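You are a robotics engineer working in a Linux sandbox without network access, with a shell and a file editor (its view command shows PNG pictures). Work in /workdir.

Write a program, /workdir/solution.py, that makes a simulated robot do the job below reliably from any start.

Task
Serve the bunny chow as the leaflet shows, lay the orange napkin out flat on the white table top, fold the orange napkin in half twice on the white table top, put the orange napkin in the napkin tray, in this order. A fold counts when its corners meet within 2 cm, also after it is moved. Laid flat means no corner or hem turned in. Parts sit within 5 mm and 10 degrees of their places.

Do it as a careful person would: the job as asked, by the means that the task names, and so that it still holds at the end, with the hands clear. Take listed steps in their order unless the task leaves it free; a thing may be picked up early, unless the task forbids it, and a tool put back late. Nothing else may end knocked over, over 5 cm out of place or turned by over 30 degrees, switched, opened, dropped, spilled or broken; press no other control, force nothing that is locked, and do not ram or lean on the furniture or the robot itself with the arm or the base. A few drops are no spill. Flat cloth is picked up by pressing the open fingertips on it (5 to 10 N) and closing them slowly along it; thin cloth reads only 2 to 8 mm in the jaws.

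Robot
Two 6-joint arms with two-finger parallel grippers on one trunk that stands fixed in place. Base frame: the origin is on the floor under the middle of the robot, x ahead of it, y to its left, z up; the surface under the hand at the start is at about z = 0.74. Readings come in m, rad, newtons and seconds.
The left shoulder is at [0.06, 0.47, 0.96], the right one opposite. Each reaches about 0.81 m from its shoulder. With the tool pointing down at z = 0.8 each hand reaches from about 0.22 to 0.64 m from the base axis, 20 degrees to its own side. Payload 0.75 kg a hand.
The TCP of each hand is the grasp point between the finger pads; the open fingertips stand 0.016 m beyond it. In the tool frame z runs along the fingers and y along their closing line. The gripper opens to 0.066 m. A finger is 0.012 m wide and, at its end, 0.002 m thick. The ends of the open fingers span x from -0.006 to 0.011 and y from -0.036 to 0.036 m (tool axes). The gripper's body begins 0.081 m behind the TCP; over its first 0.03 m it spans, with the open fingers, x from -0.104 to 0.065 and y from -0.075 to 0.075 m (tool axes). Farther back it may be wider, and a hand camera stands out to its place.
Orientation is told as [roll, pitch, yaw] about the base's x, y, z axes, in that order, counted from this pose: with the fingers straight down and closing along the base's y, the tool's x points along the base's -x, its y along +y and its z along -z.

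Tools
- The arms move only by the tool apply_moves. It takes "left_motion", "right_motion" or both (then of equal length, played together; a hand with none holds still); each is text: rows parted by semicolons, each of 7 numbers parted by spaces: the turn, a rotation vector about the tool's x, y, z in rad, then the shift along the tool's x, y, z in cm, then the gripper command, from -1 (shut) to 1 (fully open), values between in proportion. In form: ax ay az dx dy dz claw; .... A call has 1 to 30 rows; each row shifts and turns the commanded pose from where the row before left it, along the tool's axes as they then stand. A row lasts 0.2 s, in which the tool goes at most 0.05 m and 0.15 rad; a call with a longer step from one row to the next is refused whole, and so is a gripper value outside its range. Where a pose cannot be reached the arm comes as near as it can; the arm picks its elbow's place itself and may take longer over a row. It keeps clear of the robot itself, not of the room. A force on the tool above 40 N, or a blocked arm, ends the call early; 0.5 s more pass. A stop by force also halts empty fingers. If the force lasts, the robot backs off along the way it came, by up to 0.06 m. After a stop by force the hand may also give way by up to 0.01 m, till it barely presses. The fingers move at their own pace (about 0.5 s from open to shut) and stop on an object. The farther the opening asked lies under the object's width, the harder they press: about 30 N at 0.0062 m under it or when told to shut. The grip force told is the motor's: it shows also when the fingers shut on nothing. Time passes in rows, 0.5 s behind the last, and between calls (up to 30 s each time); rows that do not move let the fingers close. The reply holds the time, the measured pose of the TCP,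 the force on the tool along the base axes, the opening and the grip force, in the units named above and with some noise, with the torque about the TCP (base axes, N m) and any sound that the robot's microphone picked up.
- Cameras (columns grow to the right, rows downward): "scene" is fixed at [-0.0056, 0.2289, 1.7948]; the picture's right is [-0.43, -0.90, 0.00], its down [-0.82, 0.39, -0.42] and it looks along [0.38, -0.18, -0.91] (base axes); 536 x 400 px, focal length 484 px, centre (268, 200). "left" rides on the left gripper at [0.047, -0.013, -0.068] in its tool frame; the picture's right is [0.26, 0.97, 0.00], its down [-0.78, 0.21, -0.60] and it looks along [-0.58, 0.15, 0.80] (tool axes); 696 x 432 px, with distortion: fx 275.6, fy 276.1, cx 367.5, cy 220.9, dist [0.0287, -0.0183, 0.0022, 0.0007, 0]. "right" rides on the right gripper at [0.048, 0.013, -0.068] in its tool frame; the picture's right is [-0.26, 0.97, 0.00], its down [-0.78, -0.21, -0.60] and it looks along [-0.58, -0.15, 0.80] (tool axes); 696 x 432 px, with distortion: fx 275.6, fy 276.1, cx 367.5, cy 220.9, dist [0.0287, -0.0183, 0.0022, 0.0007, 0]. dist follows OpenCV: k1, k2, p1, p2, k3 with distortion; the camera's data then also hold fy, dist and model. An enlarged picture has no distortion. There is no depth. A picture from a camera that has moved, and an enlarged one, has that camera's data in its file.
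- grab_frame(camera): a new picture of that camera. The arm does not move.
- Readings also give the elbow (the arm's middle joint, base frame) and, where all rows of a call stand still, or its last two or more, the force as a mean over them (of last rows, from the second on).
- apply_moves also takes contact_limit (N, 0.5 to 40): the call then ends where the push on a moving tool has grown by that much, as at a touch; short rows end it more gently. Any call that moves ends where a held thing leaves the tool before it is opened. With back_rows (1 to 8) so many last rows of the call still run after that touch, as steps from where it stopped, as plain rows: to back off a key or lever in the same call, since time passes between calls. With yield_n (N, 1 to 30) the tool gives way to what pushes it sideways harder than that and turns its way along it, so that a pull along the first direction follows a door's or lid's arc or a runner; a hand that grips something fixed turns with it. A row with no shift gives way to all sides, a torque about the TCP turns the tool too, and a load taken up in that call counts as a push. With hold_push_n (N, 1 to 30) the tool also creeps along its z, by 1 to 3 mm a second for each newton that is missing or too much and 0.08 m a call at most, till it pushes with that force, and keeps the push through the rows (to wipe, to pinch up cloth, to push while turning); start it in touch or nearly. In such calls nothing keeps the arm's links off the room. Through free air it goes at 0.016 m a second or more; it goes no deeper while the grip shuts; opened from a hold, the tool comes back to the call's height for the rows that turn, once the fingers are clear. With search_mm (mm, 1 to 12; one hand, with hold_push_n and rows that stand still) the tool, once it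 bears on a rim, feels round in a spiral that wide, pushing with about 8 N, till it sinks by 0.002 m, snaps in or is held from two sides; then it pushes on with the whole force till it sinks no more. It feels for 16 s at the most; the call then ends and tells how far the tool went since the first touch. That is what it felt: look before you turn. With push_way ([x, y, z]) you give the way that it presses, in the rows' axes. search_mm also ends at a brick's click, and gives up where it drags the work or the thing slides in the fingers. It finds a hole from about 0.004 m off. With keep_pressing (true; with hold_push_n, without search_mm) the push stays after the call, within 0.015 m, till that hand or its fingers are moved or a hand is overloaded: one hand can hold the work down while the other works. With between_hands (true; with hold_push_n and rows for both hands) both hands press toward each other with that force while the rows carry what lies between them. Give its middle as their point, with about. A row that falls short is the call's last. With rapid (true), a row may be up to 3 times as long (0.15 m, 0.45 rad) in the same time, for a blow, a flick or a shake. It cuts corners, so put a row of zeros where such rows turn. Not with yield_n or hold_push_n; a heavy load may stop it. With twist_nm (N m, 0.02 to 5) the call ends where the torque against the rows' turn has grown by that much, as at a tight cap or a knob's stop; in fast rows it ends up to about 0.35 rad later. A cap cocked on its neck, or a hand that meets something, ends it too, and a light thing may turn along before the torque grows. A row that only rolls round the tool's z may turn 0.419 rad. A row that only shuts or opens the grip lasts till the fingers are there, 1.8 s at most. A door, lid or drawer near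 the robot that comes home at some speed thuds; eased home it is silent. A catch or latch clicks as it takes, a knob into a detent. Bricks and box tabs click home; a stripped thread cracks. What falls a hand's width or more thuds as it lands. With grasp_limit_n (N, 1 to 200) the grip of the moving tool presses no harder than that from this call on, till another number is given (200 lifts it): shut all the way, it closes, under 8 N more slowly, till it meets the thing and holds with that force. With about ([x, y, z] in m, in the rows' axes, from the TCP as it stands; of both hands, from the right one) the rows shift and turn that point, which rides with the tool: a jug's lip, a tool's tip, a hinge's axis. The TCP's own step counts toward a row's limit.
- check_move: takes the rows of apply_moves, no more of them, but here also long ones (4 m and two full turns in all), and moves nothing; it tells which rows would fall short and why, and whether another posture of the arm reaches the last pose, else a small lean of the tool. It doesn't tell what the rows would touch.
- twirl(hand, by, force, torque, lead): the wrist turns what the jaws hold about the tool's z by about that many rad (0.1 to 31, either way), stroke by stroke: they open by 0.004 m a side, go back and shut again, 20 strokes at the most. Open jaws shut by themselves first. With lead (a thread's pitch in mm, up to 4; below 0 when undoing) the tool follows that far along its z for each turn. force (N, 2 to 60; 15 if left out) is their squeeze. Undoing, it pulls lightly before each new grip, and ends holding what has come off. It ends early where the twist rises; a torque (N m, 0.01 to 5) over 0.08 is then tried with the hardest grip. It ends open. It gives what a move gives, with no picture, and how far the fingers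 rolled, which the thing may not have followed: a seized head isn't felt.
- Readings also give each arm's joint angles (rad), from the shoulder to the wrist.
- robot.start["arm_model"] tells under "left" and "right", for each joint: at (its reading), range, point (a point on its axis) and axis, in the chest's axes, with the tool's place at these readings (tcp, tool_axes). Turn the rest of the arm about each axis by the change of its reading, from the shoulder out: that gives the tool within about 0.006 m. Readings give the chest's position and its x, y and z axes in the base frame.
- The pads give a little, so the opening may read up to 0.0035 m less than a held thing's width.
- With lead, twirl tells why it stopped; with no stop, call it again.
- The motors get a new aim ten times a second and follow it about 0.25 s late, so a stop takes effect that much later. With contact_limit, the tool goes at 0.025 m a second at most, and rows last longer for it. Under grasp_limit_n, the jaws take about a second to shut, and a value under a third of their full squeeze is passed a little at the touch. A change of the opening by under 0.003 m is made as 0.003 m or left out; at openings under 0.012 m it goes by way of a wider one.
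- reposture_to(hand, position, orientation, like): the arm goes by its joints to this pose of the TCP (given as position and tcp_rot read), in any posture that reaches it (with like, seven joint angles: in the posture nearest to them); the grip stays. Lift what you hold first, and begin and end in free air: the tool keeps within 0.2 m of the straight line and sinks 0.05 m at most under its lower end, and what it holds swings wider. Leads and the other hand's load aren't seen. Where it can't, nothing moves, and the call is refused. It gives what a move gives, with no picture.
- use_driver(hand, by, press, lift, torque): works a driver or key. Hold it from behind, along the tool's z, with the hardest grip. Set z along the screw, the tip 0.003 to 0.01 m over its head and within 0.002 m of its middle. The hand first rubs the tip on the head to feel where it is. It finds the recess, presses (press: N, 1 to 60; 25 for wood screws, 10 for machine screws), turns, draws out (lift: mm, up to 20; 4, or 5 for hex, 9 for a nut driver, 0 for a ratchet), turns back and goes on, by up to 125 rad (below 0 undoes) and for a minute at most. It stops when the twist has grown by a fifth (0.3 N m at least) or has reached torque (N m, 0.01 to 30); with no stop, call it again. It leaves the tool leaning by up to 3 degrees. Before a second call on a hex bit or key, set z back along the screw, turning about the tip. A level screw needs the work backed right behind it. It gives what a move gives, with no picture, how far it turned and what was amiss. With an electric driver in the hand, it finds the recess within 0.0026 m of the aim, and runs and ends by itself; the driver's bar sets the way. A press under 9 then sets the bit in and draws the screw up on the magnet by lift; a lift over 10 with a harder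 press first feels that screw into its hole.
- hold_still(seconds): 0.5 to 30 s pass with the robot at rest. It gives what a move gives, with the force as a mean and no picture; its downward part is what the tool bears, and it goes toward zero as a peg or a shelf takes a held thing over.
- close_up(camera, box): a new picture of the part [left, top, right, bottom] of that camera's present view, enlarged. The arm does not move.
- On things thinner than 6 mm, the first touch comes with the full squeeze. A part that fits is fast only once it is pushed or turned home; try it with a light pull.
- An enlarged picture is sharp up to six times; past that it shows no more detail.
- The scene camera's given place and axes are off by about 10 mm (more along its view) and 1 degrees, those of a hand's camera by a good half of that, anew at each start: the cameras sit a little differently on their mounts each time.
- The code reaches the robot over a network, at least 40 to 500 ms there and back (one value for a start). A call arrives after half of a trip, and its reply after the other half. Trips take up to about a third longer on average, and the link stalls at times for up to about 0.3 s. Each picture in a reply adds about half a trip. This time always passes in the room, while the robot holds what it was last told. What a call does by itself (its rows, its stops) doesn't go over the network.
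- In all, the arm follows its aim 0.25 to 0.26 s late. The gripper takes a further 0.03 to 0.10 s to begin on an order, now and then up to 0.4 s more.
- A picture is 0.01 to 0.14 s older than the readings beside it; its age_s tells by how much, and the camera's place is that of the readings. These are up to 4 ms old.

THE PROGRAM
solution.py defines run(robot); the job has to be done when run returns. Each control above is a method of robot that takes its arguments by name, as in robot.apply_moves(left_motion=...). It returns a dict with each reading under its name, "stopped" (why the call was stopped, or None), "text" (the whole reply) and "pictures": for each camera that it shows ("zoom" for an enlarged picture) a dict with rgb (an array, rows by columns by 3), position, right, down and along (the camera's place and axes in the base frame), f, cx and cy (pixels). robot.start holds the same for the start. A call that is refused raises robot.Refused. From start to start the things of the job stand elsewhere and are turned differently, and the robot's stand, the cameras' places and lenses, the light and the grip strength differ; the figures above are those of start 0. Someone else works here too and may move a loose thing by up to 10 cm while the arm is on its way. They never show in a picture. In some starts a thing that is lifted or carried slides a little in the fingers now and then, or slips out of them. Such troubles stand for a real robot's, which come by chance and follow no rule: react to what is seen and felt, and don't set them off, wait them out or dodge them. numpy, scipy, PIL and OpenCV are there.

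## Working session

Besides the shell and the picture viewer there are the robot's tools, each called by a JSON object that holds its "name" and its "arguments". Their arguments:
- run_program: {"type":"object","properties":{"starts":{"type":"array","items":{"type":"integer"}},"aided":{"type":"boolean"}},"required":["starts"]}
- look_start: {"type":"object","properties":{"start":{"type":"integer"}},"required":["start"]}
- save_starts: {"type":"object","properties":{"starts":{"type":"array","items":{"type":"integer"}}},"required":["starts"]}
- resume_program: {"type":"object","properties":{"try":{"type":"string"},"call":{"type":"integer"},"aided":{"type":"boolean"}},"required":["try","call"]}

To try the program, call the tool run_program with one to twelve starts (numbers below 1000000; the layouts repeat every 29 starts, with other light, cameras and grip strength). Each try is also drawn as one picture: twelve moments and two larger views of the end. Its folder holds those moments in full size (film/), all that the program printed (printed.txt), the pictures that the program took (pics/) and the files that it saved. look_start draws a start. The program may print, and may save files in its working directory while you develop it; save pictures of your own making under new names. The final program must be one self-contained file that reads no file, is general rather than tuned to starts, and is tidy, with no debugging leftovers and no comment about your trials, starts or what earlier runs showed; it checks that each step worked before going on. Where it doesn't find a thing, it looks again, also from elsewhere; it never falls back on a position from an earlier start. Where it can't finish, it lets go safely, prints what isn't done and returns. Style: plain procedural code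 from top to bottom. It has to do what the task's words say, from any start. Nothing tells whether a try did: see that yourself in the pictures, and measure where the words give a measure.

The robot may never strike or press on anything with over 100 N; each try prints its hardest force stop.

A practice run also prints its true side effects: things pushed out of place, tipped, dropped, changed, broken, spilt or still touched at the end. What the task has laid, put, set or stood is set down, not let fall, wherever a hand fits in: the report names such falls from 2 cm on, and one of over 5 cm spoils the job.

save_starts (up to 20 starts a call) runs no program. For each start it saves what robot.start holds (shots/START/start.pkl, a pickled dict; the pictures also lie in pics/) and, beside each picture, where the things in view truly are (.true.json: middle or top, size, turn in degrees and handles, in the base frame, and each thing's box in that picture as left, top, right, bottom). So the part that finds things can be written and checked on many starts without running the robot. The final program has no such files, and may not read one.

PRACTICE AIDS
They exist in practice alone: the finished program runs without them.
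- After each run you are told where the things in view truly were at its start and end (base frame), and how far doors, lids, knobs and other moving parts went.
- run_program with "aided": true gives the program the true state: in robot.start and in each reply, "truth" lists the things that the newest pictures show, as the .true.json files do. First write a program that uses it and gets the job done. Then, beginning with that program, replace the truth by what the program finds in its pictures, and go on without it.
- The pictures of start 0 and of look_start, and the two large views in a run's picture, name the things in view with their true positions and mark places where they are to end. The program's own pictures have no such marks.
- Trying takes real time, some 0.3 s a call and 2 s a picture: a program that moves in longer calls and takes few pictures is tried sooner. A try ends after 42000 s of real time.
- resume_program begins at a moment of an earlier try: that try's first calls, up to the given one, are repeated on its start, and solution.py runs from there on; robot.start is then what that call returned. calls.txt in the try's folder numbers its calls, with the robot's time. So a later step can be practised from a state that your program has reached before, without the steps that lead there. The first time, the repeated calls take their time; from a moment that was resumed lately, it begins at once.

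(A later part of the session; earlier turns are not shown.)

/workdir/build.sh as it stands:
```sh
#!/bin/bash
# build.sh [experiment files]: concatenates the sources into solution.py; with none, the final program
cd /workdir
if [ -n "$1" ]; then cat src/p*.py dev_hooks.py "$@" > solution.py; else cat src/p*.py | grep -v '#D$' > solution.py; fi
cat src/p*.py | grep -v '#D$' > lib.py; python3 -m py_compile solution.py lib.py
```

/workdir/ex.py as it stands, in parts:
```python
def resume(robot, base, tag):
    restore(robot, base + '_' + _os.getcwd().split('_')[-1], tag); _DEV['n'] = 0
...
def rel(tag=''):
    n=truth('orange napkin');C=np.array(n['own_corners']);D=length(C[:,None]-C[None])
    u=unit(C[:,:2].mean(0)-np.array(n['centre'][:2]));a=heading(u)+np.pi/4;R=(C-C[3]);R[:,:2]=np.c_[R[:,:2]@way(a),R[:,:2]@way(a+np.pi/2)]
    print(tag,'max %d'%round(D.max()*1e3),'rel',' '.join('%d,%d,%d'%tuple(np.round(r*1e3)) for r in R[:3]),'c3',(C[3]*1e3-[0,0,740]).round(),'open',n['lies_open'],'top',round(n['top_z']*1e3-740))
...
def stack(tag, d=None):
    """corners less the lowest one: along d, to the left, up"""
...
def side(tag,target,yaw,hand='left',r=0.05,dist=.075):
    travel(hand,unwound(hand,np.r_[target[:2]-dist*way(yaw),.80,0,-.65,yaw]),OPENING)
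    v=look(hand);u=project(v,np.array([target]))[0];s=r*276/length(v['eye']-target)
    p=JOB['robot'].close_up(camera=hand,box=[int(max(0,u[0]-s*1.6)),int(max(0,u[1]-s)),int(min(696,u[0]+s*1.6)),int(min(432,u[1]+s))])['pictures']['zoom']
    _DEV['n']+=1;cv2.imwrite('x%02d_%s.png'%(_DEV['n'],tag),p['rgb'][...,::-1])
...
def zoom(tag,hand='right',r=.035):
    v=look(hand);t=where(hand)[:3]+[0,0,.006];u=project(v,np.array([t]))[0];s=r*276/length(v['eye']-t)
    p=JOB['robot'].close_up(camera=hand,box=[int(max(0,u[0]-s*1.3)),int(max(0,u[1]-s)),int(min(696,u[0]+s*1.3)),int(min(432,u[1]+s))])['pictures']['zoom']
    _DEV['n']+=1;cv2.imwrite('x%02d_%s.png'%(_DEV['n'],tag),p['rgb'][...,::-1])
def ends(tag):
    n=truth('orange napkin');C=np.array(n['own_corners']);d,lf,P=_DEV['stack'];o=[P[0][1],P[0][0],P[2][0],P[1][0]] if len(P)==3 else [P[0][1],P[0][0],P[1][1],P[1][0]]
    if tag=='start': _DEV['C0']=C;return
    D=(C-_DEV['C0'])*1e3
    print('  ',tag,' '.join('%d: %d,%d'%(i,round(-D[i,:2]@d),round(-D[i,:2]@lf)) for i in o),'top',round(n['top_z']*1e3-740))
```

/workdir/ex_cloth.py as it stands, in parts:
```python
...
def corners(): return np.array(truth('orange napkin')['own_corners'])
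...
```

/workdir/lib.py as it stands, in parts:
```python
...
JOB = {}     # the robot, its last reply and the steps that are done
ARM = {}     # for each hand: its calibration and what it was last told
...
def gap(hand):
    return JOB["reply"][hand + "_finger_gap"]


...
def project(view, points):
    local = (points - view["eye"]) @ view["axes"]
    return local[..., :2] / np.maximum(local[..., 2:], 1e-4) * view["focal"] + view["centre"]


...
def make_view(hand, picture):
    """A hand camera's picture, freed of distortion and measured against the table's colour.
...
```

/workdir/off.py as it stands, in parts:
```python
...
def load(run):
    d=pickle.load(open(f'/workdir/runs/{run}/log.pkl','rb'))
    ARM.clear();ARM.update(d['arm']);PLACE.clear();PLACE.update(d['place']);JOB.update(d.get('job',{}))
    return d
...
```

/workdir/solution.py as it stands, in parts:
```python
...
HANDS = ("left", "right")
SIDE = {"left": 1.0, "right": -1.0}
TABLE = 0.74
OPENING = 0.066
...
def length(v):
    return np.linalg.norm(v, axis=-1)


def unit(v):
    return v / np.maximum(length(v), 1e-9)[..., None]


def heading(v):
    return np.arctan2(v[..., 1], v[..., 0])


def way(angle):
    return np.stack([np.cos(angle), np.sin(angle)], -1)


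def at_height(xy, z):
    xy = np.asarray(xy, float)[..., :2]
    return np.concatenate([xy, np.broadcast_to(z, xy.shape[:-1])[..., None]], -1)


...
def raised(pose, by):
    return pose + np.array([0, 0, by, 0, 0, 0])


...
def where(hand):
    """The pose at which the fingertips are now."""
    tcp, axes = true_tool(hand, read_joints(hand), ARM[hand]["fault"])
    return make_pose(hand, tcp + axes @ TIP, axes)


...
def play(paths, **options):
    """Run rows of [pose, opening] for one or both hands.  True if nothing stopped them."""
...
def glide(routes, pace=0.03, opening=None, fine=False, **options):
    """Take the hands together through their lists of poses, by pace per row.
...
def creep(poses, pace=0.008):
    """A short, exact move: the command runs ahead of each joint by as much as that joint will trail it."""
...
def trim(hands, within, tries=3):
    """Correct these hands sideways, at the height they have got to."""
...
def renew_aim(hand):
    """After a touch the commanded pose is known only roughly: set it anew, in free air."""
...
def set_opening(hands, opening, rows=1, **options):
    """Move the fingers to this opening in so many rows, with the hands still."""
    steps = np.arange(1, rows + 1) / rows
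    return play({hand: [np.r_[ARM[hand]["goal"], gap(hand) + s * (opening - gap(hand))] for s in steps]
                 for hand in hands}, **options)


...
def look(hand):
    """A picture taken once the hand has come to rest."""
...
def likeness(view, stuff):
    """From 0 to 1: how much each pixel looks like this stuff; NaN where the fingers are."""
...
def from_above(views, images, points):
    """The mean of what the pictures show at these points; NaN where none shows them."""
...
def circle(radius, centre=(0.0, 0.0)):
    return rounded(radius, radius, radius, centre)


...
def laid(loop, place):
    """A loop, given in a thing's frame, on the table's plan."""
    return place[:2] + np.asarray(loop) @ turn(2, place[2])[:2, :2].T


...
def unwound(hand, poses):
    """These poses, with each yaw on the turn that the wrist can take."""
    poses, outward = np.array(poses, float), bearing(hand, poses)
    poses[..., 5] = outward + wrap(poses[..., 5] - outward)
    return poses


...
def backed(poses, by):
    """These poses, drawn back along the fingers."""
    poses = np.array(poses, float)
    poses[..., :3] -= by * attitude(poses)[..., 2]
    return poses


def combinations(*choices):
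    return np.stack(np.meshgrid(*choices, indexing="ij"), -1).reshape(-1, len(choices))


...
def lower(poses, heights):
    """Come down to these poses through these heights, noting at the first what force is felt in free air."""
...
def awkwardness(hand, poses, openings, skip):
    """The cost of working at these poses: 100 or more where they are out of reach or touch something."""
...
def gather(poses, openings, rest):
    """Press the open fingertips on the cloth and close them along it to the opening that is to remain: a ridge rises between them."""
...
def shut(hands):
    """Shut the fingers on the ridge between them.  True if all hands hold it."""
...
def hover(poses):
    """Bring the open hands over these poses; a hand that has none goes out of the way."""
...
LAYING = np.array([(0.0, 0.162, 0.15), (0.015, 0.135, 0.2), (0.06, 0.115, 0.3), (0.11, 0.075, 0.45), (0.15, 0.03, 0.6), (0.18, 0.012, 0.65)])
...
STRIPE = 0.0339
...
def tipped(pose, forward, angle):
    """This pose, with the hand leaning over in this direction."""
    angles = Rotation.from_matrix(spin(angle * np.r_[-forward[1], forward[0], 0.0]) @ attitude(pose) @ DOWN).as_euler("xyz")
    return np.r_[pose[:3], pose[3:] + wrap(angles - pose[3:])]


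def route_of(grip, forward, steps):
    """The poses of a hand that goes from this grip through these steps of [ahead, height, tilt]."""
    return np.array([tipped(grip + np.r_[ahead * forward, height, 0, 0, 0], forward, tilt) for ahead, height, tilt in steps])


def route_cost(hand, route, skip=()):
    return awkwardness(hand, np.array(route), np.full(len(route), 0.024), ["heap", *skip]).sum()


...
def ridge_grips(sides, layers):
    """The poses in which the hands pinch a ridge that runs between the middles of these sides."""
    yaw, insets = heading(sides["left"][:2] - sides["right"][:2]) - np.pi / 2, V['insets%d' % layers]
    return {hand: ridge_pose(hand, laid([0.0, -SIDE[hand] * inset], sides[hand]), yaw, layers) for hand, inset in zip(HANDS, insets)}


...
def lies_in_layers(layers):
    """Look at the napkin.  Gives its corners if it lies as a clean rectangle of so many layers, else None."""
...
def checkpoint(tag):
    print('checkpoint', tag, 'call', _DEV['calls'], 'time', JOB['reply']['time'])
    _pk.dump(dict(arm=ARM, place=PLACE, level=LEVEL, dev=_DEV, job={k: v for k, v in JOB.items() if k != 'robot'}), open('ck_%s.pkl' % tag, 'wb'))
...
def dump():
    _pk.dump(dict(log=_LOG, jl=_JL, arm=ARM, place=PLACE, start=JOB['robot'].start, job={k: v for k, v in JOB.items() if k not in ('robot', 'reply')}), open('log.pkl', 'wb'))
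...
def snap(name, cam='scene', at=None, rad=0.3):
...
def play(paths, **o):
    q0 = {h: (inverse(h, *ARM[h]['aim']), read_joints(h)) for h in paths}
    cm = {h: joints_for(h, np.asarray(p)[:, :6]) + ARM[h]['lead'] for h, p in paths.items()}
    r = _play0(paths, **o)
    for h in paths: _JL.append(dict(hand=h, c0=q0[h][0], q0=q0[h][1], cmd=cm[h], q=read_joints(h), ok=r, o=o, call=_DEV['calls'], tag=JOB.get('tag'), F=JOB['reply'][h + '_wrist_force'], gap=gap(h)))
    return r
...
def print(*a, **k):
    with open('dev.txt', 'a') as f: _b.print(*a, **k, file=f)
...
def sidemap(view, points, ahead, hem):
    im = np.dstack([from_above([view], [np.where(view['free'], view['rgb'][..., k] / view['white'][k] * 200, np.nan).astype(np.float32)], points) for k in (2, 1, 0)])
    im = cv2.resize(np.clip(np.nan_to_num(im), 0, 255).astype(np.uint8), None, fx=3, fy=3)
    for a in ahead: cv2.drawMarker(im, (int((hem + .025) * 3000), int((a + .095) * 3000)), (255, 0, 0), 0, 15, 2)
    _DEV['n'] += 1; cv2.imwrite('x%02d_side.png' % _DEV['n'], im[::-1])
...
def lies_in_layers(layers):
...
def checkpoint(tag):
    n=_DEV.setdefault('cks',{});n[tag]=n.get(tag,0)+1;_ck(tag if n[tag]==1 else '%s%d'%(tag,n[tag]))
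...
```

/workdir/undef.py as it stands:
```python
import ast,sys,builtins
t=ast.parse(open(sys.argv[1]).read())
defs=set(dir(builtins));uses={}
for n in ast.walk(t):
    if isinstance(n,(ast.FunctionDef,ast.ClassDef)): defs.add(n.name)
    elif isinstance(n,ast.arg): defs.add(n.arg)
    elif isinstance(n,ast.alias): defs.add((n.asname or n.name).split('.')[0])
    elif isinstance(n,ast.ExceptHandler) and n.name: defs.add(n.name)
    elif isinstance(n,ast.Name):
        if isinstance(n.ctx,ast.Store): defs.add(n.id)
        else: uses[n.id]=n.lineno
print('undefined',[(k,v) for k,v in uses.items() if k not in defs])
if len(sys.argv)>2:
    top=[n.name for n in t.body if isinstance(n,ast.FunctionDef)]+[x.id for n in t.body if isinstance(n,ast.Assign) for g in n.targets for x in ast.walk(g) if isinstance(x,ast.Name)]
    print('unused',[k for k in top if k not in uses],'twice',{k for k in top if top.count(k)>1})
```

```bash
cd /workdir && for s in 42 45 46 47 49 50 52 53; do echo "=== $s"; awk '/^FOLD 2/{p=1} p{print} /^F2/{if(p)exit}' runs/152_start$s/dev.txt | grep -v "^L4\|CHECK\|cost" | cut -c1-190; done
```

```text
=== 42
FOLD 2 1>2: -1,-1,-1 0>2: -296,3,-1 3>2: -294,4,1 | z 2 top 7 max 296
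   middle left ahead 0 taken 2 hem 2 score 0.52
   middle right ahead 1 taken 2 hem 5 score 0.64
   touch [ 1 -1  2] 7N 58 [1 1 3] 7N 58 loose [34, 34]   gathered 2: 16,-4 1: 16,-5 3: -9,2 0: -9,2 top 19
   middle left ahead -7 taken 24 hem -4 score 0.37
   middle right ahead -2 taken 26 hem 0 score 0.40
   touch [0 0 2] 8N 62 [1 0 3] 9N 60 loose [12, 13]   gathered 2: 32,-4 1: 32,-6 3: -37,5 0: -34,8 top 30
 gap [(0.004, 4), (0.0066, 14)] 2 [2, 3]
   pinched 2: 33,-4 1: 33,-6 3: -41,3 0: -35,8 top 31
   hang 1>2: -16,-2,-3 0>2: -31,-7,-5 3>2: -40,1,13 | z 24 top 169 max 42
   low [2, 12] [0.0024, 0.0028] 1>2: -6,-4,-1 0>2: -11,-7,2 3>2: 0,-1,2 | z 2 top 42 max 13
   off 1>2: -6,-3,0 0>2: -11,-7,4 3>2: -1,-1,3 | z 1 top 18 max 14
F2 max 14 rel 10,6,1 5,2,-3 -1,-1,-3 c3 [484. -79.   4.] open 0.26 top 18
=== 45
FOLD 2 1>2: 7,1,-1 0>2: -288,1,-1 3>2: -283,-1,-1 | z 2 top 14 max 295
   middle left ahead 1 taken 0 hem 2 score 0.55
   middle right ahead 8 taken 0 hem 2 score 0.59
   touch [ 2 -2  4] 7N 60 [0 0 2] 7N 60 loose [34, 34]   gathered 2: 13,2 1: 13,3 3: -13,-7 0: -13,-7 top 21
   middle left ahead 0 taken 22 hem -1 score 0.38
   middle right ahead -3 taken 26 hem -2 score 0.41
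   touch [ 1 -1  4] 8N 64 [1 0 3] 6N 60 loose [12, 12]   gathered 2: 33,5 1: 30,8 3: -41,-6 0: -40,-5 top 31
 gap [(0.0037, 5), (0.0082, 16)] 0 [4, 3]
   pinched 2: 32,4 1: 29,9 3: -40,-3 0: -39,-2 top 32
   hang 1>2: 26,-44,-18 0>2: -30,-38,-12 3>2: -9,-10,23 | z 19 top 165 max 64
   low [4, 3] [0.0034, 0.0082] 1>2: 10,-55,-2 0>2: -15,-30,14 3>2: 7,-4,0 | z 3 top 32 max 56
   off 1>2: 8,-55,-2 0>2: -14,-30,15 3>2: 8,-4,0 | z 3 top 20 max 56
F2 max 56 rel 20,27,15 -3,51,-2 8,-3,0 c3 [470. -67.   3.] open 0.28 top 20
=== 46
FOLD 2 1>2: -1,2,-1 0>2: -296,-6,-1 3>2: -294,-2,0 | z 2 top 8 max 296
   middle left ahead -1 taken 2 hem 3 score 0.53
   middle right ahead -1 taken 2 hem 2 score 0.64
   touch [ 1 -1  4] 7N 58 [0 1 2] 7N 58 loose [34, 33]   gathered 2: 13,0 1: 13,0 3: -11,-1 0: -11,-1 top 18
   middle left ahead -4 taken 24 hem -3 score 0.39
   middle right ahead -3 taken 26 hem -1 score 0.36
   touch [ 2 -2  4] 7N 62 [1 1 2] 7N 60   [445] stop: row 9 (right hand): the held thing left the tool; the comma []
 loose [12, 12]   gathered 2: 30,4 1: 31,3 3: -41,-2 0: -36,-1 top 32
 gap [(0.0029, 13), (0.0036, 9)] 0 [4, 3]
   pinched 2: 28,6 1: 28,4 3: -50,-6 0: -36,-2 top 33
   hang 1>2: 1,4,-6 0>2: -18,4,-4 3>2: -16,18,10 | z 14 top 172 max 27
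   low [6, 7] [0.0031, 0.0038] 1>2: -12,-1,0 0>2: -12,-2,2 3>2: 6,7,2 | z 1 top 32 max 21
   off 1>2: -12,-1,0 0>2: -12,-2,2 3>2: 4,6,3 | z 1 top 20 max 18
F2 max 18 rel 16,9,-1 16,8,-3 4,6,-3 c3 [479. -76.   4.] open 0.27 top 20
=== 47
FOLD 2 1>2: -1,4,0 0>2: -291,0,0 3>2: -289,1,3 | z 1 top 8 max 291
   middle left ahead 2 taken 2 hem 4 score 0.54
   middle right ahead 1 taken 2 hem 3 score 0.61
   touch [ 0 -1  3] 8N 58 [0 1 3] 7N 58 loose [32, 33]   gathered 2: 11,6 1: 12,6 3: -12,-1 0: -11,-1 top 25
   middle right ahead -4 taken 24 hem -1 score 0.45
   touch [1 0 3] 8N 66 [1 2 3] 7N 62 loose [12, 12]   gathered 2: 28,10 1: 28,10 3: -42,1 0: -37,3 top 31
 gap [(0.0087, 22), (0.0082, 21)] 0 [3, 3]
   pinched 2: 28,10 1: 28,10 3: -45,1 0: -36,4 top 31
   hang 1>2: 45,-66,-10 0>2: -32,-96,-10 3>2: -21,5,21 | z 11 top 162 max 106
   low [3, 3] [0.0085, 0.0075] 1>2: 51,-59,-22 0>2: -46,-59,-21 3>2: 9,13,-11 | z 22 top 37 max 97
   off 1>2: 45,-64,-21 0>2: -44,-61,-21 3>2: 11,6,-11 | z 22 top 29 max 89
F2 max 89 rel 62,61,-10 -26,74,-10 12,5,11 c3 [466. -58.  11.] open 0.28 top 29
=== 49
FOLD 2 1>2: -5,3,-1 0>2: -302,3,-1 3>2: -296,4,0 | z 2 top 10 max 302
   middle left ahead 1 taken 0 hem 2 score 0.53
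   middle right ahead -3 taken 0 hem 3 score 0.60
   touch [ 0 -1  3] 7N 60 [1 1 3] 8N 60 loose [34, 34]   gathered 2: 12,3 1: 13,4 3: -13,0 0: -14,0 top 24
   middle left ahead -2 taken 26 hem -2 score 0.38
   middle right ahead -3 taken 24 hem -0 score 0.37
   touch [1 0 3] 9N 60 [1 0 3] 8N 62 loose [11, 11]   gathered 2: 36,-1 1: 34,-1 3: -41,0 0: -36,2 top 30
 gap [(0.0031, 33), (0.0076, 30)] 0 [4, 3]
   pinched 2: 36,-1 1: 34,0 3: -42,1 0: -35,4 top 34
   hang 1>2: 13,-44,-14 0>2: -44,-57,-14 3>2: -3,-14,18 | z 15 top 165 max 73
   low [9, 3] [0.0026, 0.0072] 1>2: 6,-58,-9 0>2: -37,-43,2 3>2: 8,2,-3 | z 10 top 36 max 64
   off 1>2: 6,-57,-9 0>2: -37,-42,2 3>2: 7,2,-2 | z 10 top 28 max 63
F2 max 63 rel 49,40,4 7,59,-7 7,2,2 c3 [478. -64.   8.] open 0.28 top 28
=== 50
FOLD 2 1>2: 1,2,0 0>2: -294,2,-1 3>2: -289,-3,15 | z 2 top 17 max 295
   middle left ahead -1 taken 0 hem 2 score 0.54
   middle right ahead 0 taken 0 hem 4 score 0.66
   touch [ 2 -3  4] 8N 60 [2 2 3] 9N 60 loose [34, 34]   gathered 2: 16,-1 1: 15,-1 3: -12,-4 0: -11,-4 top 24
   middle left ahead -3 taken 24 hem 5 score 0.41
   touch [ 0 -2  4] 6N 62 [1 2 3] 7N 66 loose [12, 14]   gathered 2: 33,-4 1: 34,-5 3: -37,-6 0: -30,-3 top 34
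 gap [(0.004, 4), (0.0073, 22)] 2 [4, 3]
   pinched 2: 36,-6 1: 37,-6 3: -42,-7 0: -30,-4 top 33
   hang 1>2: 52,-43,-16 0>2: -12,-67,-16 3>2: -26,16,14 | z 17 top 164 max 102
   low [4, 7] [0.0023, 0.003] 1>2: 21,-50,-1 0>2: -42,-71,31 3>2: -20,9,11 | z 2 top 38 max 88
   off 1>2: 19,-50,-3 0>2: -51,-66,24 3>2: -22,12,9 | z 4 top 39 max 86
F2 max 86 rel 22,79,15 -46,58,-12 -23,10,-9 c3 [472. -88.  13.] open 0.26 top 39
=== 52
FOLD 2 1>2: 2,4,-7 0>2: -292,-1,-7 3>2: -295,2,-6 | z 8 top 8 max 297
   middle left ahead 1 taken 0 hem 2 score 0.53
   middle right ahead 1 taken 2 hem 6 score 0.64
   touch [ 0 -2  3] 8N 60 [0 2 3] 7N 58 loose [33, 34]   gathered 2: 14,-1 1: 14,-1 3: -12,1 0: -10,1 top 18
   middle left ahead -5 taken 24 hem -0 score 0.38
   middle right ahead -6 taken 20 hem -5 score 0.43
   touch [1 0 3] 7N 62 [1 2 4] 8N 66 loose [13, 13]   gathered 2: 24,4 1: 23,5 3: -40,3 0: -32,5 top 34
 gap [(0.0035, 4), (0.0038, 5)] 0 [3, 4]
   pinched 2: 28,5 1: 27,5 3: -45,3 0: -35,7 top 37
   hang 1>2: 9,-17,-4 0>2: -23,0,-4 3>2: -17,6,3 | z 5 top 163 max 36
   low [6, 4] [0.0023, 0.0034] 1>2: 4,-33,-1 0>2: -7,-5,7 3>2: 6,4,1 | z 1 top 35 max 37
   off 1>2: 2,-34,-1 0>2: -6,-3,7 3>2: 4,5,2 | z 1 top 20 max 39
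F2 max 39 rel 10,8,5 1,39,-3 4,5,-2 c3 [477. -75.   3.] open 0.27 top 20
=== 53
FOLD 2 1>2: 6,1,-8 0>2: -288,-2,-9 3>2: -291,-1,-9 | z 10 top 10 max 297
   middle left ahead 1 taken 2 hem 4 score 0.50
   middle right ahead 2 taken 0 hem 1 score 0.64
   touch [0 0 2] 8N 58 [1 1 3] 9N 60 loose [34, 32]   gathered 2: 10,3 1: 11,3 3: -17,-6 0: -15,-5 top 20
   middle right ahead -6 taken 22 hem -5 score 0.45
   touch [-1  0  2] 8N 66 [1 3 4] 7N 64 loose [10, 12]   gathered 2: 29,-2 1: 30,-1 3: -44,-10 0: -42,-10 top 29
 gap [(0.0043, 4), (0.0084, 17)] 2 [2, 4]
   pinched 2: 29,-2 1: 30,-1 3: -47,-12 0: -45,-12 top 29
   hang 1>2: 37,-94,-10 0>2: -8,-35,-10 3>2: -25,3,9 | z 11 top 157 max 116
   low [4, 4] [0.0046, 0.0081] 1>2: -15,-89,-1 0>2: -81,-53,0 3>2: -73,11,0 | z 1 top 40 max 116
   off 1>2: -16,-89,0 0>2: -81,-51,0 3>2: -73,8,0 | z 1 top 33 max 112
F2 max 112 rel -7,59,0 -79,80,0 -72,-10,0 c3 [488. -55.   1.] open 0.26 top 33
```

```bash
cd /workdir && cat mg.py | head -20; for s in 42 45 46 47 49 50 52 53; do ls runs/152_start$s/x*hang.png | sed -n 2p; done > /tmp/l; python3 - <<'EOF'
import cv2,numpy as np
fs=open('/tmp/l').read().split()
ims=[]
for f in fs:
    im=cv2.resize(cv2.imread(f),(400,300));cv2.putText(im,f[14:16],(5,20),0,.7,(255,0,0),2);ims.append(im)
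cv2.imwrite('/workdir/v/a.png',np.vstack([np.hstack(ims[:4]),np.hstack(ims[4:])]))
EOF
```

```text
# mg.py RUN H glob [index] [crop]: one picture for each start
import sys,glob,cv2,numpy as np
H=int(sys.argv[2]);ims=[]
for r in sorted(glob.glob('runs/%s_start*'%sys.argv[1]),key=lambda r:int(r.split('start')[1])):
    fs=sorted(glob.glob(r+'/'+sys.argv[3]+'.png'))
    if len(sys.argv)>4 and sys.argv[4]!='all': fs=eval('fs[%s]'%sys.argv[4])
    for f in fs:
        i=cv2.imread(f)
        if len(sys.argv)>5: a,b,c,d=map(int,sys.argv[5].split(','));i=i[b:d,a:c]
        i=cv2.resize(i,(int(H*i.shape[1]/i.shape[0]),H),interpolation=cv2.INTER_AREA);cv2.putText(i,r.split('start')[1]+':'+f.split('/')[-1][1:-4],(2,14),0,.5,(0,160,0),2);ims.append(i)
L=[[]]
for i in ims:
    if sum(k.shape[1] for k in L[-1])+i.shape[1]>2000: L.append([])
    L[-1].append(i)
L=[np.hstack(l) for l in L];W=max(r.shape[1] for r in L)
cv2.imwrite('v/a.png',np.vstack([np.pad(r,((0,0),(0,W-r.shape[1]),(0,0))) for r in L]))
```

View /workdir/v/a.png

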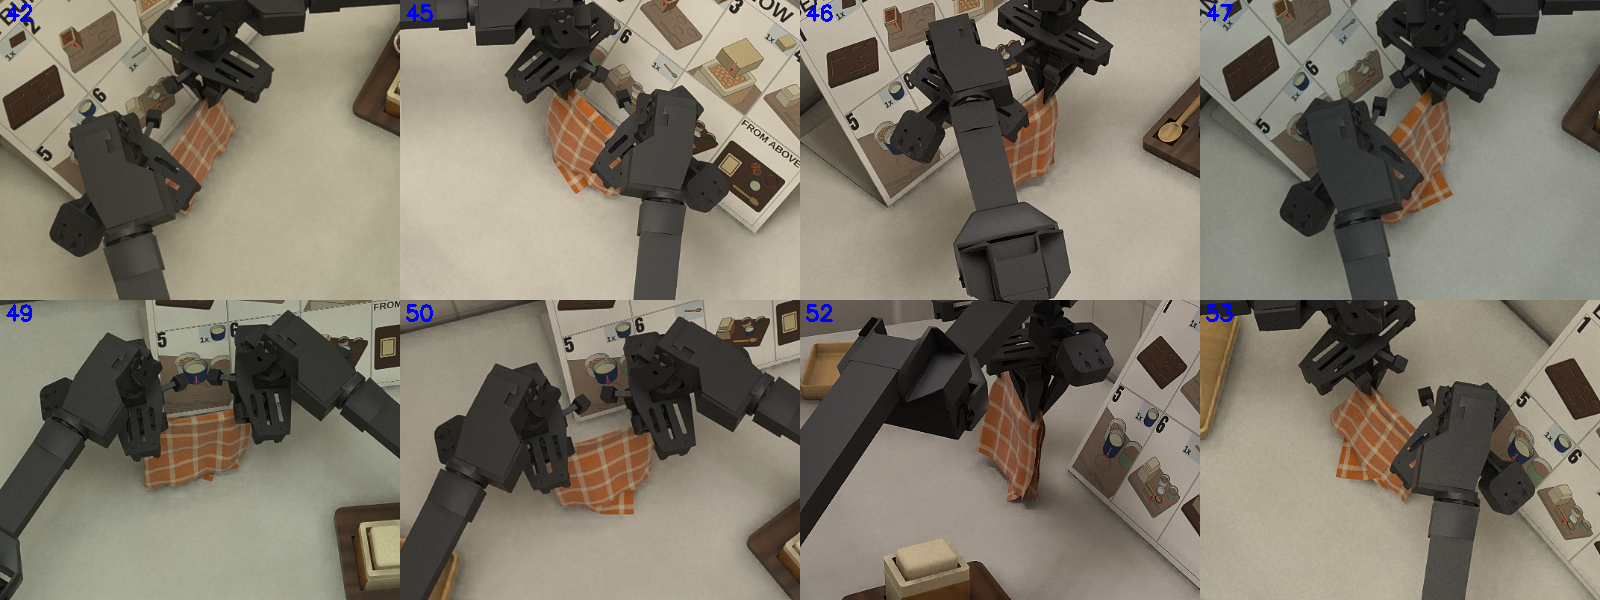

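```bash
cd /workdir && cat > t46.py <<'EOF'
import pickle,sys,glob
from lib import *
ims=[]
for s in (42,46,52,50,45,47,49,53):
    d=pickle.load(open('runs/152_start%d/log.pkl'%s,'rb'))
    e=[l for l in d['log'] if l['tag']=='pinch2' and l['hand']=='right'][0]
    ARM.update(e['arm']);JOB['reply']=e['reply'];v=make_view('right',e['picture'])
    u=project(v,np.array([v['tool'][0]]))[0].astype(int)
    im=v['rgb'][max(0,u[1]-130):u[1]+100,u[0]-130:u[0]+130,::-1]
    im=cv2.resize(im,(480,425),interpolation=cv2.INTER_CUBIC);im=(255*(im/im.max())**.7).astype(np.uint8);cv2.putText(im,'%d %.4f'%(s,gap('right')),(5,20),0,.7,(255,0,0),2);ims.append(im)
cv2.imwrite('v/a.png',np.vstack([np.hstack(ims[:4]),np.hstack(ims[4:])]))
EOF
python3 t46.py
```

```text
(no output)
```

View /workdir/v/a.png

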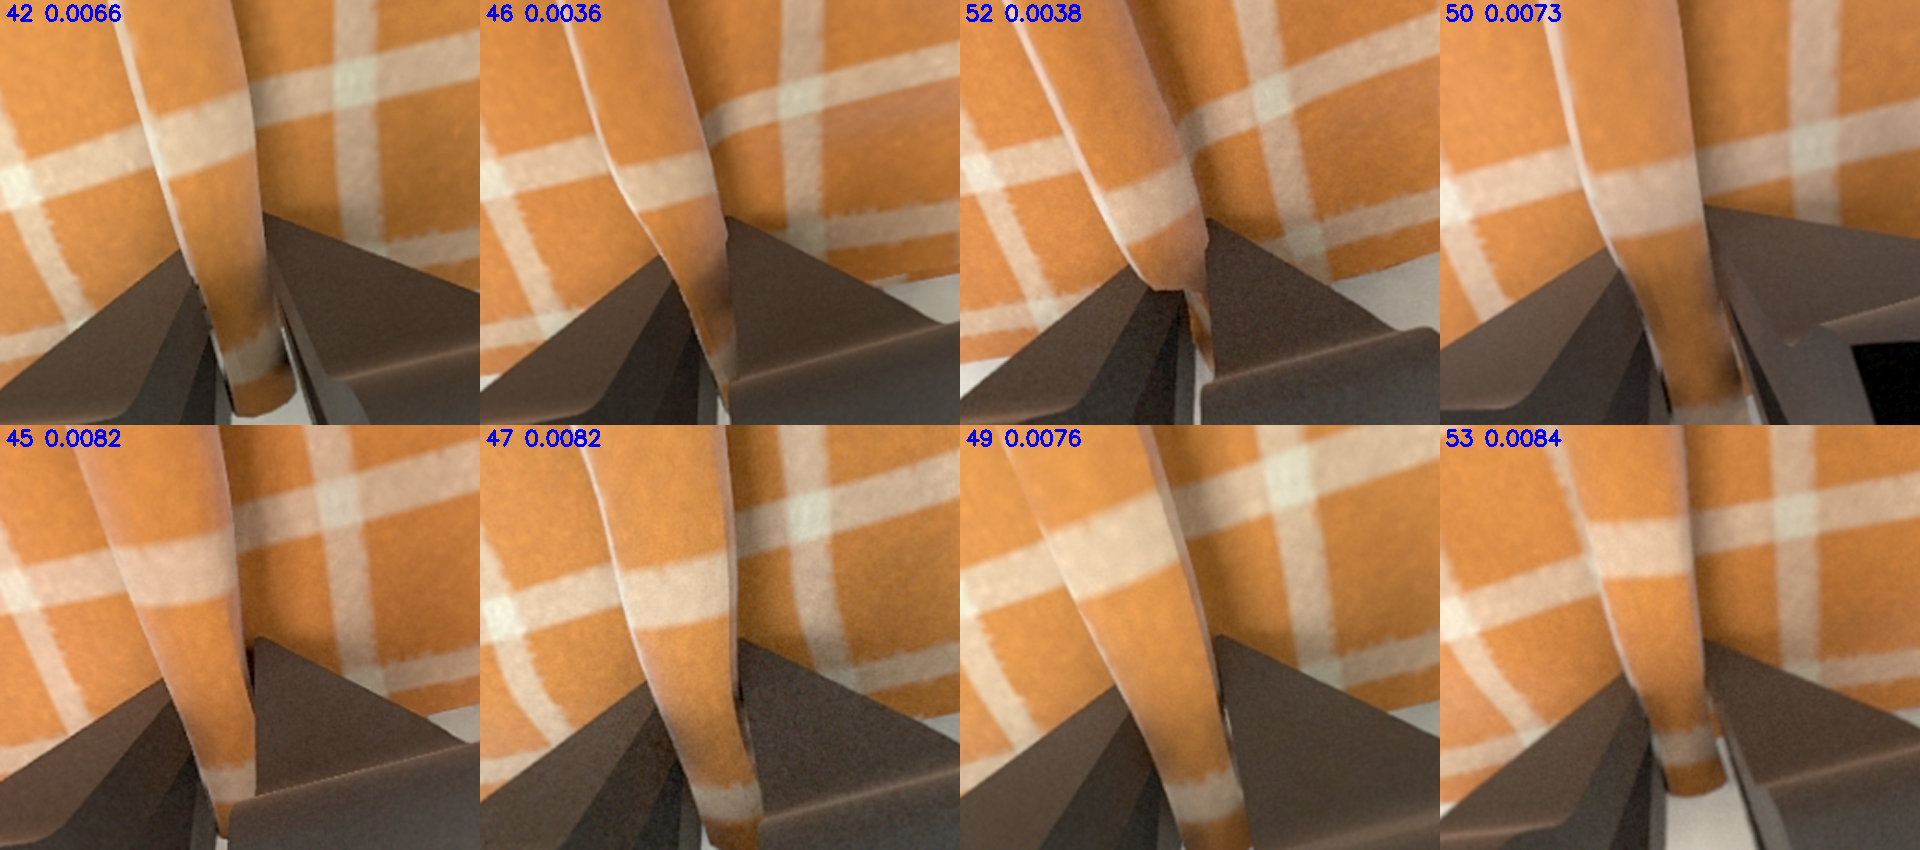

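```bash
cd /workdir && for s in 48 51 52 50 53 45; do echo "=== $s"; awk '/^FOLD 1/{p=1} p{print} /CHECK 2/{p=0}' runs/152_start$s/dev.txt | grep -v "^L2\|cost\|gathered" | cut -c1-150; done; echo; tail -22 runs/152_start44/dev.txt | cut -c1-170; cat runs/152_start43/dev.txt | cut -c1-100; for s in 42 46; do awk '/checkpoint f2/{p=1} p{print}' runs/152_start$s/dev.txt | head -16| cut -c1-170; done
```

```text
=== 48
FOLD 1 2>1: -292,8,3 3>0: -287,4,3 | z 1 top 7 
   middle left ahead 0 taken 2 hem 3 score 0.51
   middle right ahead -3 taken 2 hem 4 score 0.62
 gap [(0.0017, 20), (0.0049, 3)] 2 [3, 2]
   pinched 1: 17,-1 2: -16,-3 0: 18,2 3: -13,-2 top 15
   hang 2>1: -25,7,3 3>0: -2,-2,2 | z 18 top 164 
   low [10, 10] [0.002, 0.0017] 2>1: -47,48,1 3>0: 0,-4,2 | z 1 top 23 
   off 2>1: -48,47,0 3>0: 0,-4,2 | z 1 top 16 
   CHECK 2 ok true 67
=== 51
FOLD 1 2>1: -291,-9,-2 3>0: -260,0,7 | z 3 top 16 
   middle left ahead 9 taken 0 hem -1 score 0.40
   middle right ahead -1 taken 2 hem 7 score 0.58
 gap [(0.0043, 3), (0.0037, 3)] 2 [3, 1]
   pinched 1: 16,6 2: -17,-1 0: 23,10 3: -17,0 top 24
   hang 2>1: -3,4,7 3>0: 7,19,11 | z 17 top 164 
   low [10, 9] [0.0019, 0.0019] 2>1: 2,2,0 3>0: 18,28,-1 | z 1 top 22 
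   off 2>1: 2,2,0 3>0: 18,28,-1 | z 1 top 22 
   CHECK 2 ok true 34
=== 52
FOLD 1 2>1: -290,-2,4 3>0: -290,-4,0 | z 1 top 9 
   middle left ahead 0 taken 0 hem 4 score 0.51
   middle right ahead 0 taken 0 hem 4 score 0.63
 gap [(0.0023, 4), (0.005, 3)] 2 [3, 3]
   pinched 1: 22,-2 2: -11,1 0: 16,0 3: -15,2 top 20
   hang 2>1: -19,-3,6 3>0: -2,-4,-1 | z 17 top 166 
   low [11, 10] [0.0022, 0.0019] 2>1: 3,-3,7 3>0: -4,-4,0 | z 1 top 21 
   off 2>1: 3,-3,7 3>0: -4,-3,0 | z 1 top 11 
   CHECK 2 ok true 8
FOLD 1 3>2: -292,-5,5 0>1: -274,-17,0 | z 1 top 8 
   middle left ahead -3 taken 0 hem 5 score 0.49
   middle right ahead 0 taken 0 hem 3 score 0.65
 gap [(0.0019, 29), (0.0019, 29)] 0 [3, 3]
   pinched 2: 18,0 3: -14,3 1: 20,1 0: -16,5 top 21
   hang 3>2: -10,-4,4 0>1: 0,-16,-13 | z 18 top 165 
   low [11, 11] [0.0018, 0.0019] 3>2: -2,-4,5 0>1: -25,-24,-9 | z 1 top 21 
   off 3>2: -2,-5,4 0>1: -25,-24,-9 | z 1 top 16 
   CHECK 2 ok true 36
=== 50
FOLD 1 2>1: -292,-7,0 3>0: -290,12,1 | z 1 top 14 
   middle left ahead 4 taken 0 hem -2 score 0.48
   middle right ahead 1 taken 2 hem 3 score 0.59
 gap [(0.0023, 4), (0.003, 3)] 0 [4, 2]
   pinched 1: 17,1 2: -15,-2 0: 19,2 3: -15,1 top 17
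   hang 2>1: -21,3,2 3>0: -5,4,3 | z 18 top 164 
   low [11, 9] [0.0023, 0.0017] 2>1: 1,3,0 3>0: 6,3,16 | z 1 top 21 
   off 2>1: 2,2,0 3>0: 5,3,16 | z 1 top 17 
   CHECK 2 ok true 17
=== 53
FOLD 1 2>1: -291,3,4 3>0: -280,16,0 | z 1 top 7 
   middle left ahead 5 taken 0 hem 3 score 0.45
   middle right ahead 2 taken 2 hem 1 score 0.57
 gap [(0.0019, 25), (0.0019, 25)] 0 [1, 2]
   pinched 1: 19,0 2: -14,-1 0: 16,2 3: -18,1 top 16
   hang 2>1: -32,1,7 3>0: 4,5,8 | z 15 top 168 
   low [10, 11] [0.0019, 0.0019] 2>1: 0,-5,8 3>0: -1,-2,0 | z 2 top 22 
   off 2>1: 1,-5,8 3>0: -1,-2,0 | z 2 top 10 
   CHECK 2 ok true 9
=== 45
FOLD 1 2>1: -293,1,0 3>0: -293,0,0 | z 1 top 9 
   middle left ahead -3 taken 0 hem 2 score 0.49
   middle right ahead 0 taken 0 hem 6 score 0.60
 gap [(0.0037, 3), (0.002, 25)] 0 [4, 2]
   pinched 1: 16,-1 2: -19,-2 0: 18,5 3: -15,-3 top 20
   hang 2>1: -12,-2,5 3>0: -1,3,3 | z 20 top 168 
   low [10, 12] [0.0017, 0.002] 2>1: -2,-8,0 3>0: 2,5,0 | z 1 top 22 
   off 2>1: -3,-8,0 3>0: 1,5,0 | z 1 top 15 
   CHECK 2 ok true 8

   grip spoon right [-0.04  0.    0.   -0.15 -0.    0.    0.01] 0.0 7.8 [1.3 2.4 3.5]
   grip spoon right [-0.04  0.    0.   -0.15 -0.    0.    0.01] 0.0096 17.4 [ 0.4 -1.  -0.1]
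   [282] stop: row 3 (right hand): the held thing left the tool; the comma []
   LOST spoon [ 0.2265 -0.1336  0.7753 -0.1634 -0.027  -1.5974]
   grip spoon right [-0.04  0.    0.   -0.15 -0.    0.    0.01] 0.0 1.0 [0.7 0.2 1.3]
   grip spoon right [-0.04  0.    0.   -0.15 -0.    0.    0.01] 0.0 2.1 [0.1 0.6 1.1]
   grip spoon right [-0.04  0.    0.   -0.15 -0.    0.    0.01] 0.0 1.0 [0.2 2.1 1.5]
   [327] stop: row 1 (right hand): the held thing left the tool; the comma []
   grip spoon right [-0.04  0.    0.   -0.15 -0.    0.    0.01] 0.0 22.3 [-0.2  0.3  1.7]
   grip spoon right [-0.04  0.    0.   -0.15 -0.    0.    0.01] 0.0 0.1 [-0.3  0.8  1.5]
   grip spoon right [-0.04  0.    0.   -0.15 -0.    0.    0.01] 0.0 0.3 [0.5 0.4 1.4]
   [361] stop: row 1 (right hand): the held thing left the tool; the comma []
   grip spoon right [-0.04  0.    0.   -0.3  -0.    0.    0.01] 0.0 1.3 [1.7 0.3 0.4]
   grip spoon right [-0.04  0.    0.   -0.3  -0.    0.    0.01] 0.0 4.5 [1.  0.2 0.6]
   grip spoon right [-0.04  0.    0.   -0.3  -0.    0.    0.01] 0.0 0.9 [1.5 0.1 0.2]
Not done: spoon, napkin laid flat, first fold, second fold, napkin in the tray, board back in its place
END ['loaf', 'plug', 'chutney', 'carrot', 'raita'] 528.0
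   TRUE loaf [1.9 0.8] yaw 0 tilt 0 [0.749, 0.809]
   TRUE plug [ 4.  -0.1] yaw 0 tilt 0 [0.8, 0.824]
   TRUE chutney [-0.8  1.7] yaw 0 tilt 0 [0.749, 0.781]
   TRUE carrot [0.2 0.5] yaw 0 tilt 0 [0.749, 0.781]
   TRUE raita [1.1 0.6] yaw 0 tilt 0 [0.749, 0.781]
Not done: loaf, plug, chutney, carrot, raita, spoon, napkin laid flat, first fold, second fold, napk
END [] 86.7
checkpoint f2 call 426 time 742.4
   carry costs [3, 705, 837, 640, 210, 110, 330, 330] [0.3219 0.3065 1.542 ]
   slide costs [1005, 1202, 202, 5, 2, 3, 202, 5] [0.4156 0.0017 3.1416] [0.316  0.1016 1.542 ]
BESIDE max 13 rel 11,7,1 7,4,-2 1,1,-1 c3 [250.  38.   3.] open 0.27 top 16
checkpoint beside call 453 time 790.3
   astride 1>2: -3,6,-1 0>2: -6,10,2 3>2: 1,-1,1 | z 2 top 16 max 13
 gap [(0.0, 24)] 0 [8]
checkpoint tray call 465 time 809.7
   slide [ 0.3168 -0.2994  4.7756] [ 0.3155 -0.2166  4.7631]
   push right [ 0.3238 -0.4111  0.747   0.      0.4    -1.5076] 0.5089507683033978
   slide [ 0.3134 -0.2369  4.7517] [ 0.3155 -0.2166  4.7631]
   push right [ 0.3178 -0.3489  0.747   0.      0.4    -1.5315] 0.5089507683034059
   slide [ 0.3129 -0.2129  4.7371] [ 0.3155 -0.2166  4.7631]
Not done: napkin in the tray
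END ['loaf', 'plug', 'chutney', 'carrot', 'raita', 'spoon', 'napkin laid flat', 'first fold', 'second fold', 'board back in its place'] 866.5
   TRUE loaf [2.  0.1] yaw 0 tilt 0 [0.749, 0.809]
checkpoint f2 call 471 time 882.5
   carry costs [6, 106, 512, 910, 814, 114, 211, 211] [0.4338 0.4676 1.3443]
   slide costs [1202, 1203, 203, 204, 3, 4, 203, 204] [ 0.4171 -0.0064  3.1208] [0.3877 0.2678 1.3443]
BESIDE max 20 rel 16,12,-1 16,11,-3 5,8,-3 c3 [302. 229.   4.] open 0.27 top 19
checkpoint beside call 500 time 940.9
   [505] stop: row 1 (left hand): the force on the tool passed its limit a []
   astride 1>2: 0,12,0 0>2: -1,12,2 3>2: 7,-6,3 | z 1 top 19 max 20
 gap [(0.0, 25)] 0 [20]
checkpoint tray call 516 time 966.1
   slide [ 0.3531 -0.2804  1.5684] [ 0.3575 -0.0225  1.5558]
   push right [ 0.3528 -0.3924  0.747   0.      0.3    -1.5732] 0.3048340957010467
   slide [ 0.3545 -0.2201  1.5517] [ 0.3575 -0.0225  1.5558]
   push right [ 0.3523 -0.3321  0.747   0.      0.3    -1.5899] 0.30483409570104747
   slide [ 0.356  -0.1588  1.5502] [ 0.3575 -0.0225  1.5558]
   push right [ 0.3537 -0.2708  0.747   0.      0.3    -1.5914] 0.30483409570104547
   slide [ 0.3582 -0.0975  1.5447] [ 0.3575 -0.0225  1.5558]
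```

```bash
cd /workdir && grep -H "checkpoint \(turned\|flat\|f2\|room\) " runs/152_start*/dev.txt | sed 's/runs.152_start//; s/.dev.txt:checkpoint//; s/time.*//' | tr '\n' ';'; cat e51.py show.sh; cat > e53.py <<'EOF'
H=dict(shift=.0105,span=.063,rest=.038,tilt=.7,w=.036,bite=.015)
def middle_of_side(hand, side, offset):
    view = look(hand)
    along, inward = np.arange(-0.095, 0.0955, 0.001), np.arange(-0.025, 0.065, 0.001)
    points = at_height(laid(combinations(along, -SIDE[hand] * inward), side), TABLE + 0.002).reshape(len(along), -1, 3)
    like, flanks = from_above([view], [likeness(view, "cloth")], points), np.abs(np.abs(along) - 0.04) < 0.012
    if np.isnan(like[flanks]).all(0).any():
        print('   unseen',hand);sidemap(view, points, [], 0)
        return np.r_[side[:3], 0.0]
    hem = inward[0] + 0.001 * (1 - np.nanmean(like[flanks], 0)).sum()
    paleness = np.where(like > 0.5, from_above([view], [-view["hue"][..., 1]], points), np.nan)[:, (inward > hem + 0.006) & (inward < hem + 0.036)]
    paleness = ndimage.gaussian_filter1d(np.nan_to_num(paleness - np.nanmean(paleness)).mean(1), 2.0)
    woven = STRIPE * np.arange(-3, 4) - offset
    woven = woven[(np.abs(woven) > 0.022) & (np.abs(woven) < 0.092)]
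    guesses = combinations(np.arange(-0.016, 0.0165, 0.001), np.arange(0.0, 0.034, 0.002))
    stripes = guesses[:, :1] + woven - guesses[:, 1:] / 2 * np.sign(woven)
    scores = np.interp(stripes, along, paleness) @ np.where(np.abs(woven) < .03, .4, 1.) - 10 * np.abs(guesses[:, 0])
    ahead, taken = guesses[scores.argmax()]
    print('   middle', hand, 'ahead %.0f taken %.0f hem %.0f score %.2f' % (ahead * 1e3, taken * 1e3, hem * 1e3, scores.max())); sidemap(view, points, stripes[scores.argmax()], hem)
    return np.r_[laid([ahead, -SIDE[hand] * hem], side), side[2], taken]
def hook_pose(hand, side, inset, height, opening):
    t=H['tilt'];point=laid([0.0,-SIDE[hand]*(inset+opening/2*np.cos(t))],side)
    return tipped(unwound(hand,[*point,TABLE+height+opening/2*np.sin(t),0,0,side[2]]),SIDE[hand]*way(side[2]+np.pi/2),t)
def both(tag,r=.04):
    for h in HANDS: zoom(tag+h[0],h,r)
def fold2(corners):
    sides = {hand: np.r_[(near + far) / 2+H['shift']*unit(far-near), heading(far - near)] for hand, (near, far) in zip(HANDS, corners[[[1, 0], [2, 3]], :2])}
    stack('FOLD 2', -way(sides['left'][2]));off=JOB['offsets'][1]+H['shift'];w=H['w']
    hover(ridge_grips(sides,2));ends('start')
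    sides={h:middle_of_side(h,sides[h],off) for h in HANDS}
    grips=ridge_grips(sides,2)
    gather(grips,dict.fromkeys(HANDS,H['span']),H['rest']);ends('gathered')
    glide({h:raised(backed(grips[h],.06),.025) for h in HANDS},pace=.015)
    for h in HANDS: renew_aim(h)
    ends('free');checkpoint('arch')
    print('   cost',[awkwardness(h,hook_pose(h,sides[h],-.012,.005,w)[None],np.array([w]),['heap']) for h in HANDS])
    glide({h:raised(backed(hook_pose(h,sides[h],-.012,.005,w),.04),.02) for h in HANDS},opening=OPENING)
    both('over',.06)
    seen={h:middle_of_side(h,sides[h],off) for h in HANDS}
    glide({h:raised(hook_pose(h,sides[h],-.014,.005,w),.02) for h in HANDS},pace=.012,opening=w)
    lower({h:hook_pose(h,sides[h],-.012,.005,w) for h in HANDS},[.008,0.]);trim(HANDS,.0015,2)
    both('before')
    creep({h:hook_pose(h,sides[h],.011,.005,w) for h in HANDS},pace=.005)
    print('   in',*[((where(h)-ARM[h]['goal'])*1e3).round(1)[:3] for h in HANDS]);ends('inserted');both('in')
    play({h:[np.r_[hook_pose(h,sides[h],.011+(H['bite']-.011)*s,.005+.011*s,w*(1-s)),w*(1-s)] for s in np.linspace(.15,.7,5)] for h in HANDS})
    play({h:[np.r_[hook_pose(h,sides[h],H['bite'],.016,0),0]] for h in HANDS});shut(HANDS);ends('clamped');both('clamp')
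    grips={h:ARM[h]['goal'] for h in HANDS};span=length(grips['left'][:2]-grips['right'][:2])
    hang = np.array([np.clip(JOB["spot"][0] + 0.15, 0.515, 0.53), np.clip(corners[:, 1].mean(), -0.02, JOB["spot"][1])])
    steps=LAYING*[1,1.1,0];routes={}
    for h in HANDS:
        over=hook_pose(h,np.r_[hang+[0,SIDE[h]*span/2],0.],0.,0.,0.)
        routes[h]=np.vstack([np.r_[grips[h][:2],TABLE+steps[0,1],grips[h][3:]],route_of(over,way(np.pi),steps)])
    print('   cost',[round(route_cost(h,routes[h])) for h in HANDS])
    glide({h:r[:2] for h,r in routes.items()},pace=.015)
    stack('   hang');snap('hang', at=np.mean([where(h)[:3] for h in routes], 0) - [0, 0, .07], rad=.2);both('hang',.05)
    glide({h:r[2:4] for h,r in routes.items()},pace=.015);glide({h:r[4:] for h,r in routes.items()},pace=.012)
    stack('   low %s %s' % ([round((where(h)[2] - TABLE) * 1e3) for h in routes], [gap(h) for h in routes]));both('low')
    set_opening(HANDS,.016,2)
    glide({h:[r[-1]+[0,SIDE[h]*.03,.006,0,0,0],r[-1]+[0,SIDE[h]*.04,.07,0,0,0]] for h,r in routes.items()},pace=.01)
    stack('   off');JOB["cloth"] = np.mean([route[-1, :2] for route in routes.values()], 0) + [0.055,0] + circle(0.1)
def run(robot):
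    resume(robot,'152','turned')
    try:
        fold2(JOB['Q']);lies_in_layers(4);rel('F2')
    finally: dump()
EOF
./build.sh ex.py e53.py && python3 undef.py solution.py
```

```text
42 room call 226 ;42/dev.txt:   stripes [-0.39  0.57]   stripes [ 0.55 -0.45]checkpoint flat call 317 ;42 turned call 375 ;42 f2 call 426 ;45 room call 284 ;45/dev.txt:   stripes [-0.42  0.54]   stripes [ 0.47 -0.4 ]checkpoint flat call 480 ;45 turned call 537 ;46 room call 293 ;46/dev.txt:   stripes [-0.33  0.58]   stripes [ 0.56 -0.38]checkpoint flat call 361 ;46 turned call 417 ;46 f2 call 471 ;47 room call 255 ;47/dev.txt:   stripes [-0.29  0.57]   stripes [ 0.52 -0.41]checkpoint flat call 319 ;47 turned call 378 ;48 room call 268 ;48/dev.txt:   stripes [-0.39  0.53]   stripes [ 0.54 -0.41]checkpoint flat call 336 ;49 room call 235 ;49/dev.txt:   stripes [-0.37  0.57]   stripes [ 0.54 -0.42]checkpoint flat call 354 ;49 turned call 410 ;50 room call 244 ;50/dev.txt:   stripes [-0.09  0.58]   stripes [ 0.52 -0.39]checkpoint flat call 361 ;50 turned call 417 ;51 room call 234 ;51/dev.txt:   stripes [-0.28  0.56]   stripes [ 0.47 -0.39]checkpoint flat call 333 ;52 room call 247 ;52/dev.txt:   stripes [-0.34  0.58]   stripes [ 0.54 -0.42]checkpoint flat call 312 ;52 turned call 366 ;53 room call 244 ;53/dev.txt:   stripes [-0.35  0.56]   stripes [ 0.55 -0.41]checkpoint flat call 310 ;53 turned call 365 ;def run(robot):
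    k = RUN() - 150
    resume(robot,['149','146'][k%2],'f2');lax()
    try:
        rel('F2');put_in_tray();checkpoint('tray')
    finally: dump()
#!/bin/bash
# show.sh N: dev.txt of the newest N runs, and a montage with one row for each
cd /workdir; R=$(ls -d runs/* | tail -$1); for r in $R; do echo "== $r"; cat $r/dev.txt | cut -c1-${4:-230}; done
python3 - "${2:-330}" "${3:-x*}" $R <<'P'
import sys,cv2,numpy as np,glob
H=int(sys.argv[1]);rows=[]
for r in sys.argv[3:]:
    ims=[]
    for f in sorted(glob.glob(r+'/'+sys.argv[2]+'.png')):
        i=cv2.imread(f);i=cv2.resize(i,(int(H*i.shape[1]/i.shape[0]),H),interpolation=cv2.INTER_AREA);cv2.putText(i,r.split('start')[1]+':'+f.split('/')[-1][1:-4],(2,14),0,.5,(0,120,0),2);ims.append(i)
    rows+=ims
L=[[]]
for i in rows:
    if sum(k.shape[1] for k in L[-1])+i.shape[1]>2000: L.append([])
    L[-1].append(i)
L=[np.hstack(l) for l in L];W=max(r.shape[1] for r in L)
cv2.imwrite('v/a.png',np.vstack([np.pad(r,((0,0),(0,W-r.shape[1]),(0,0))) for r in L]))
P
undefined []
```

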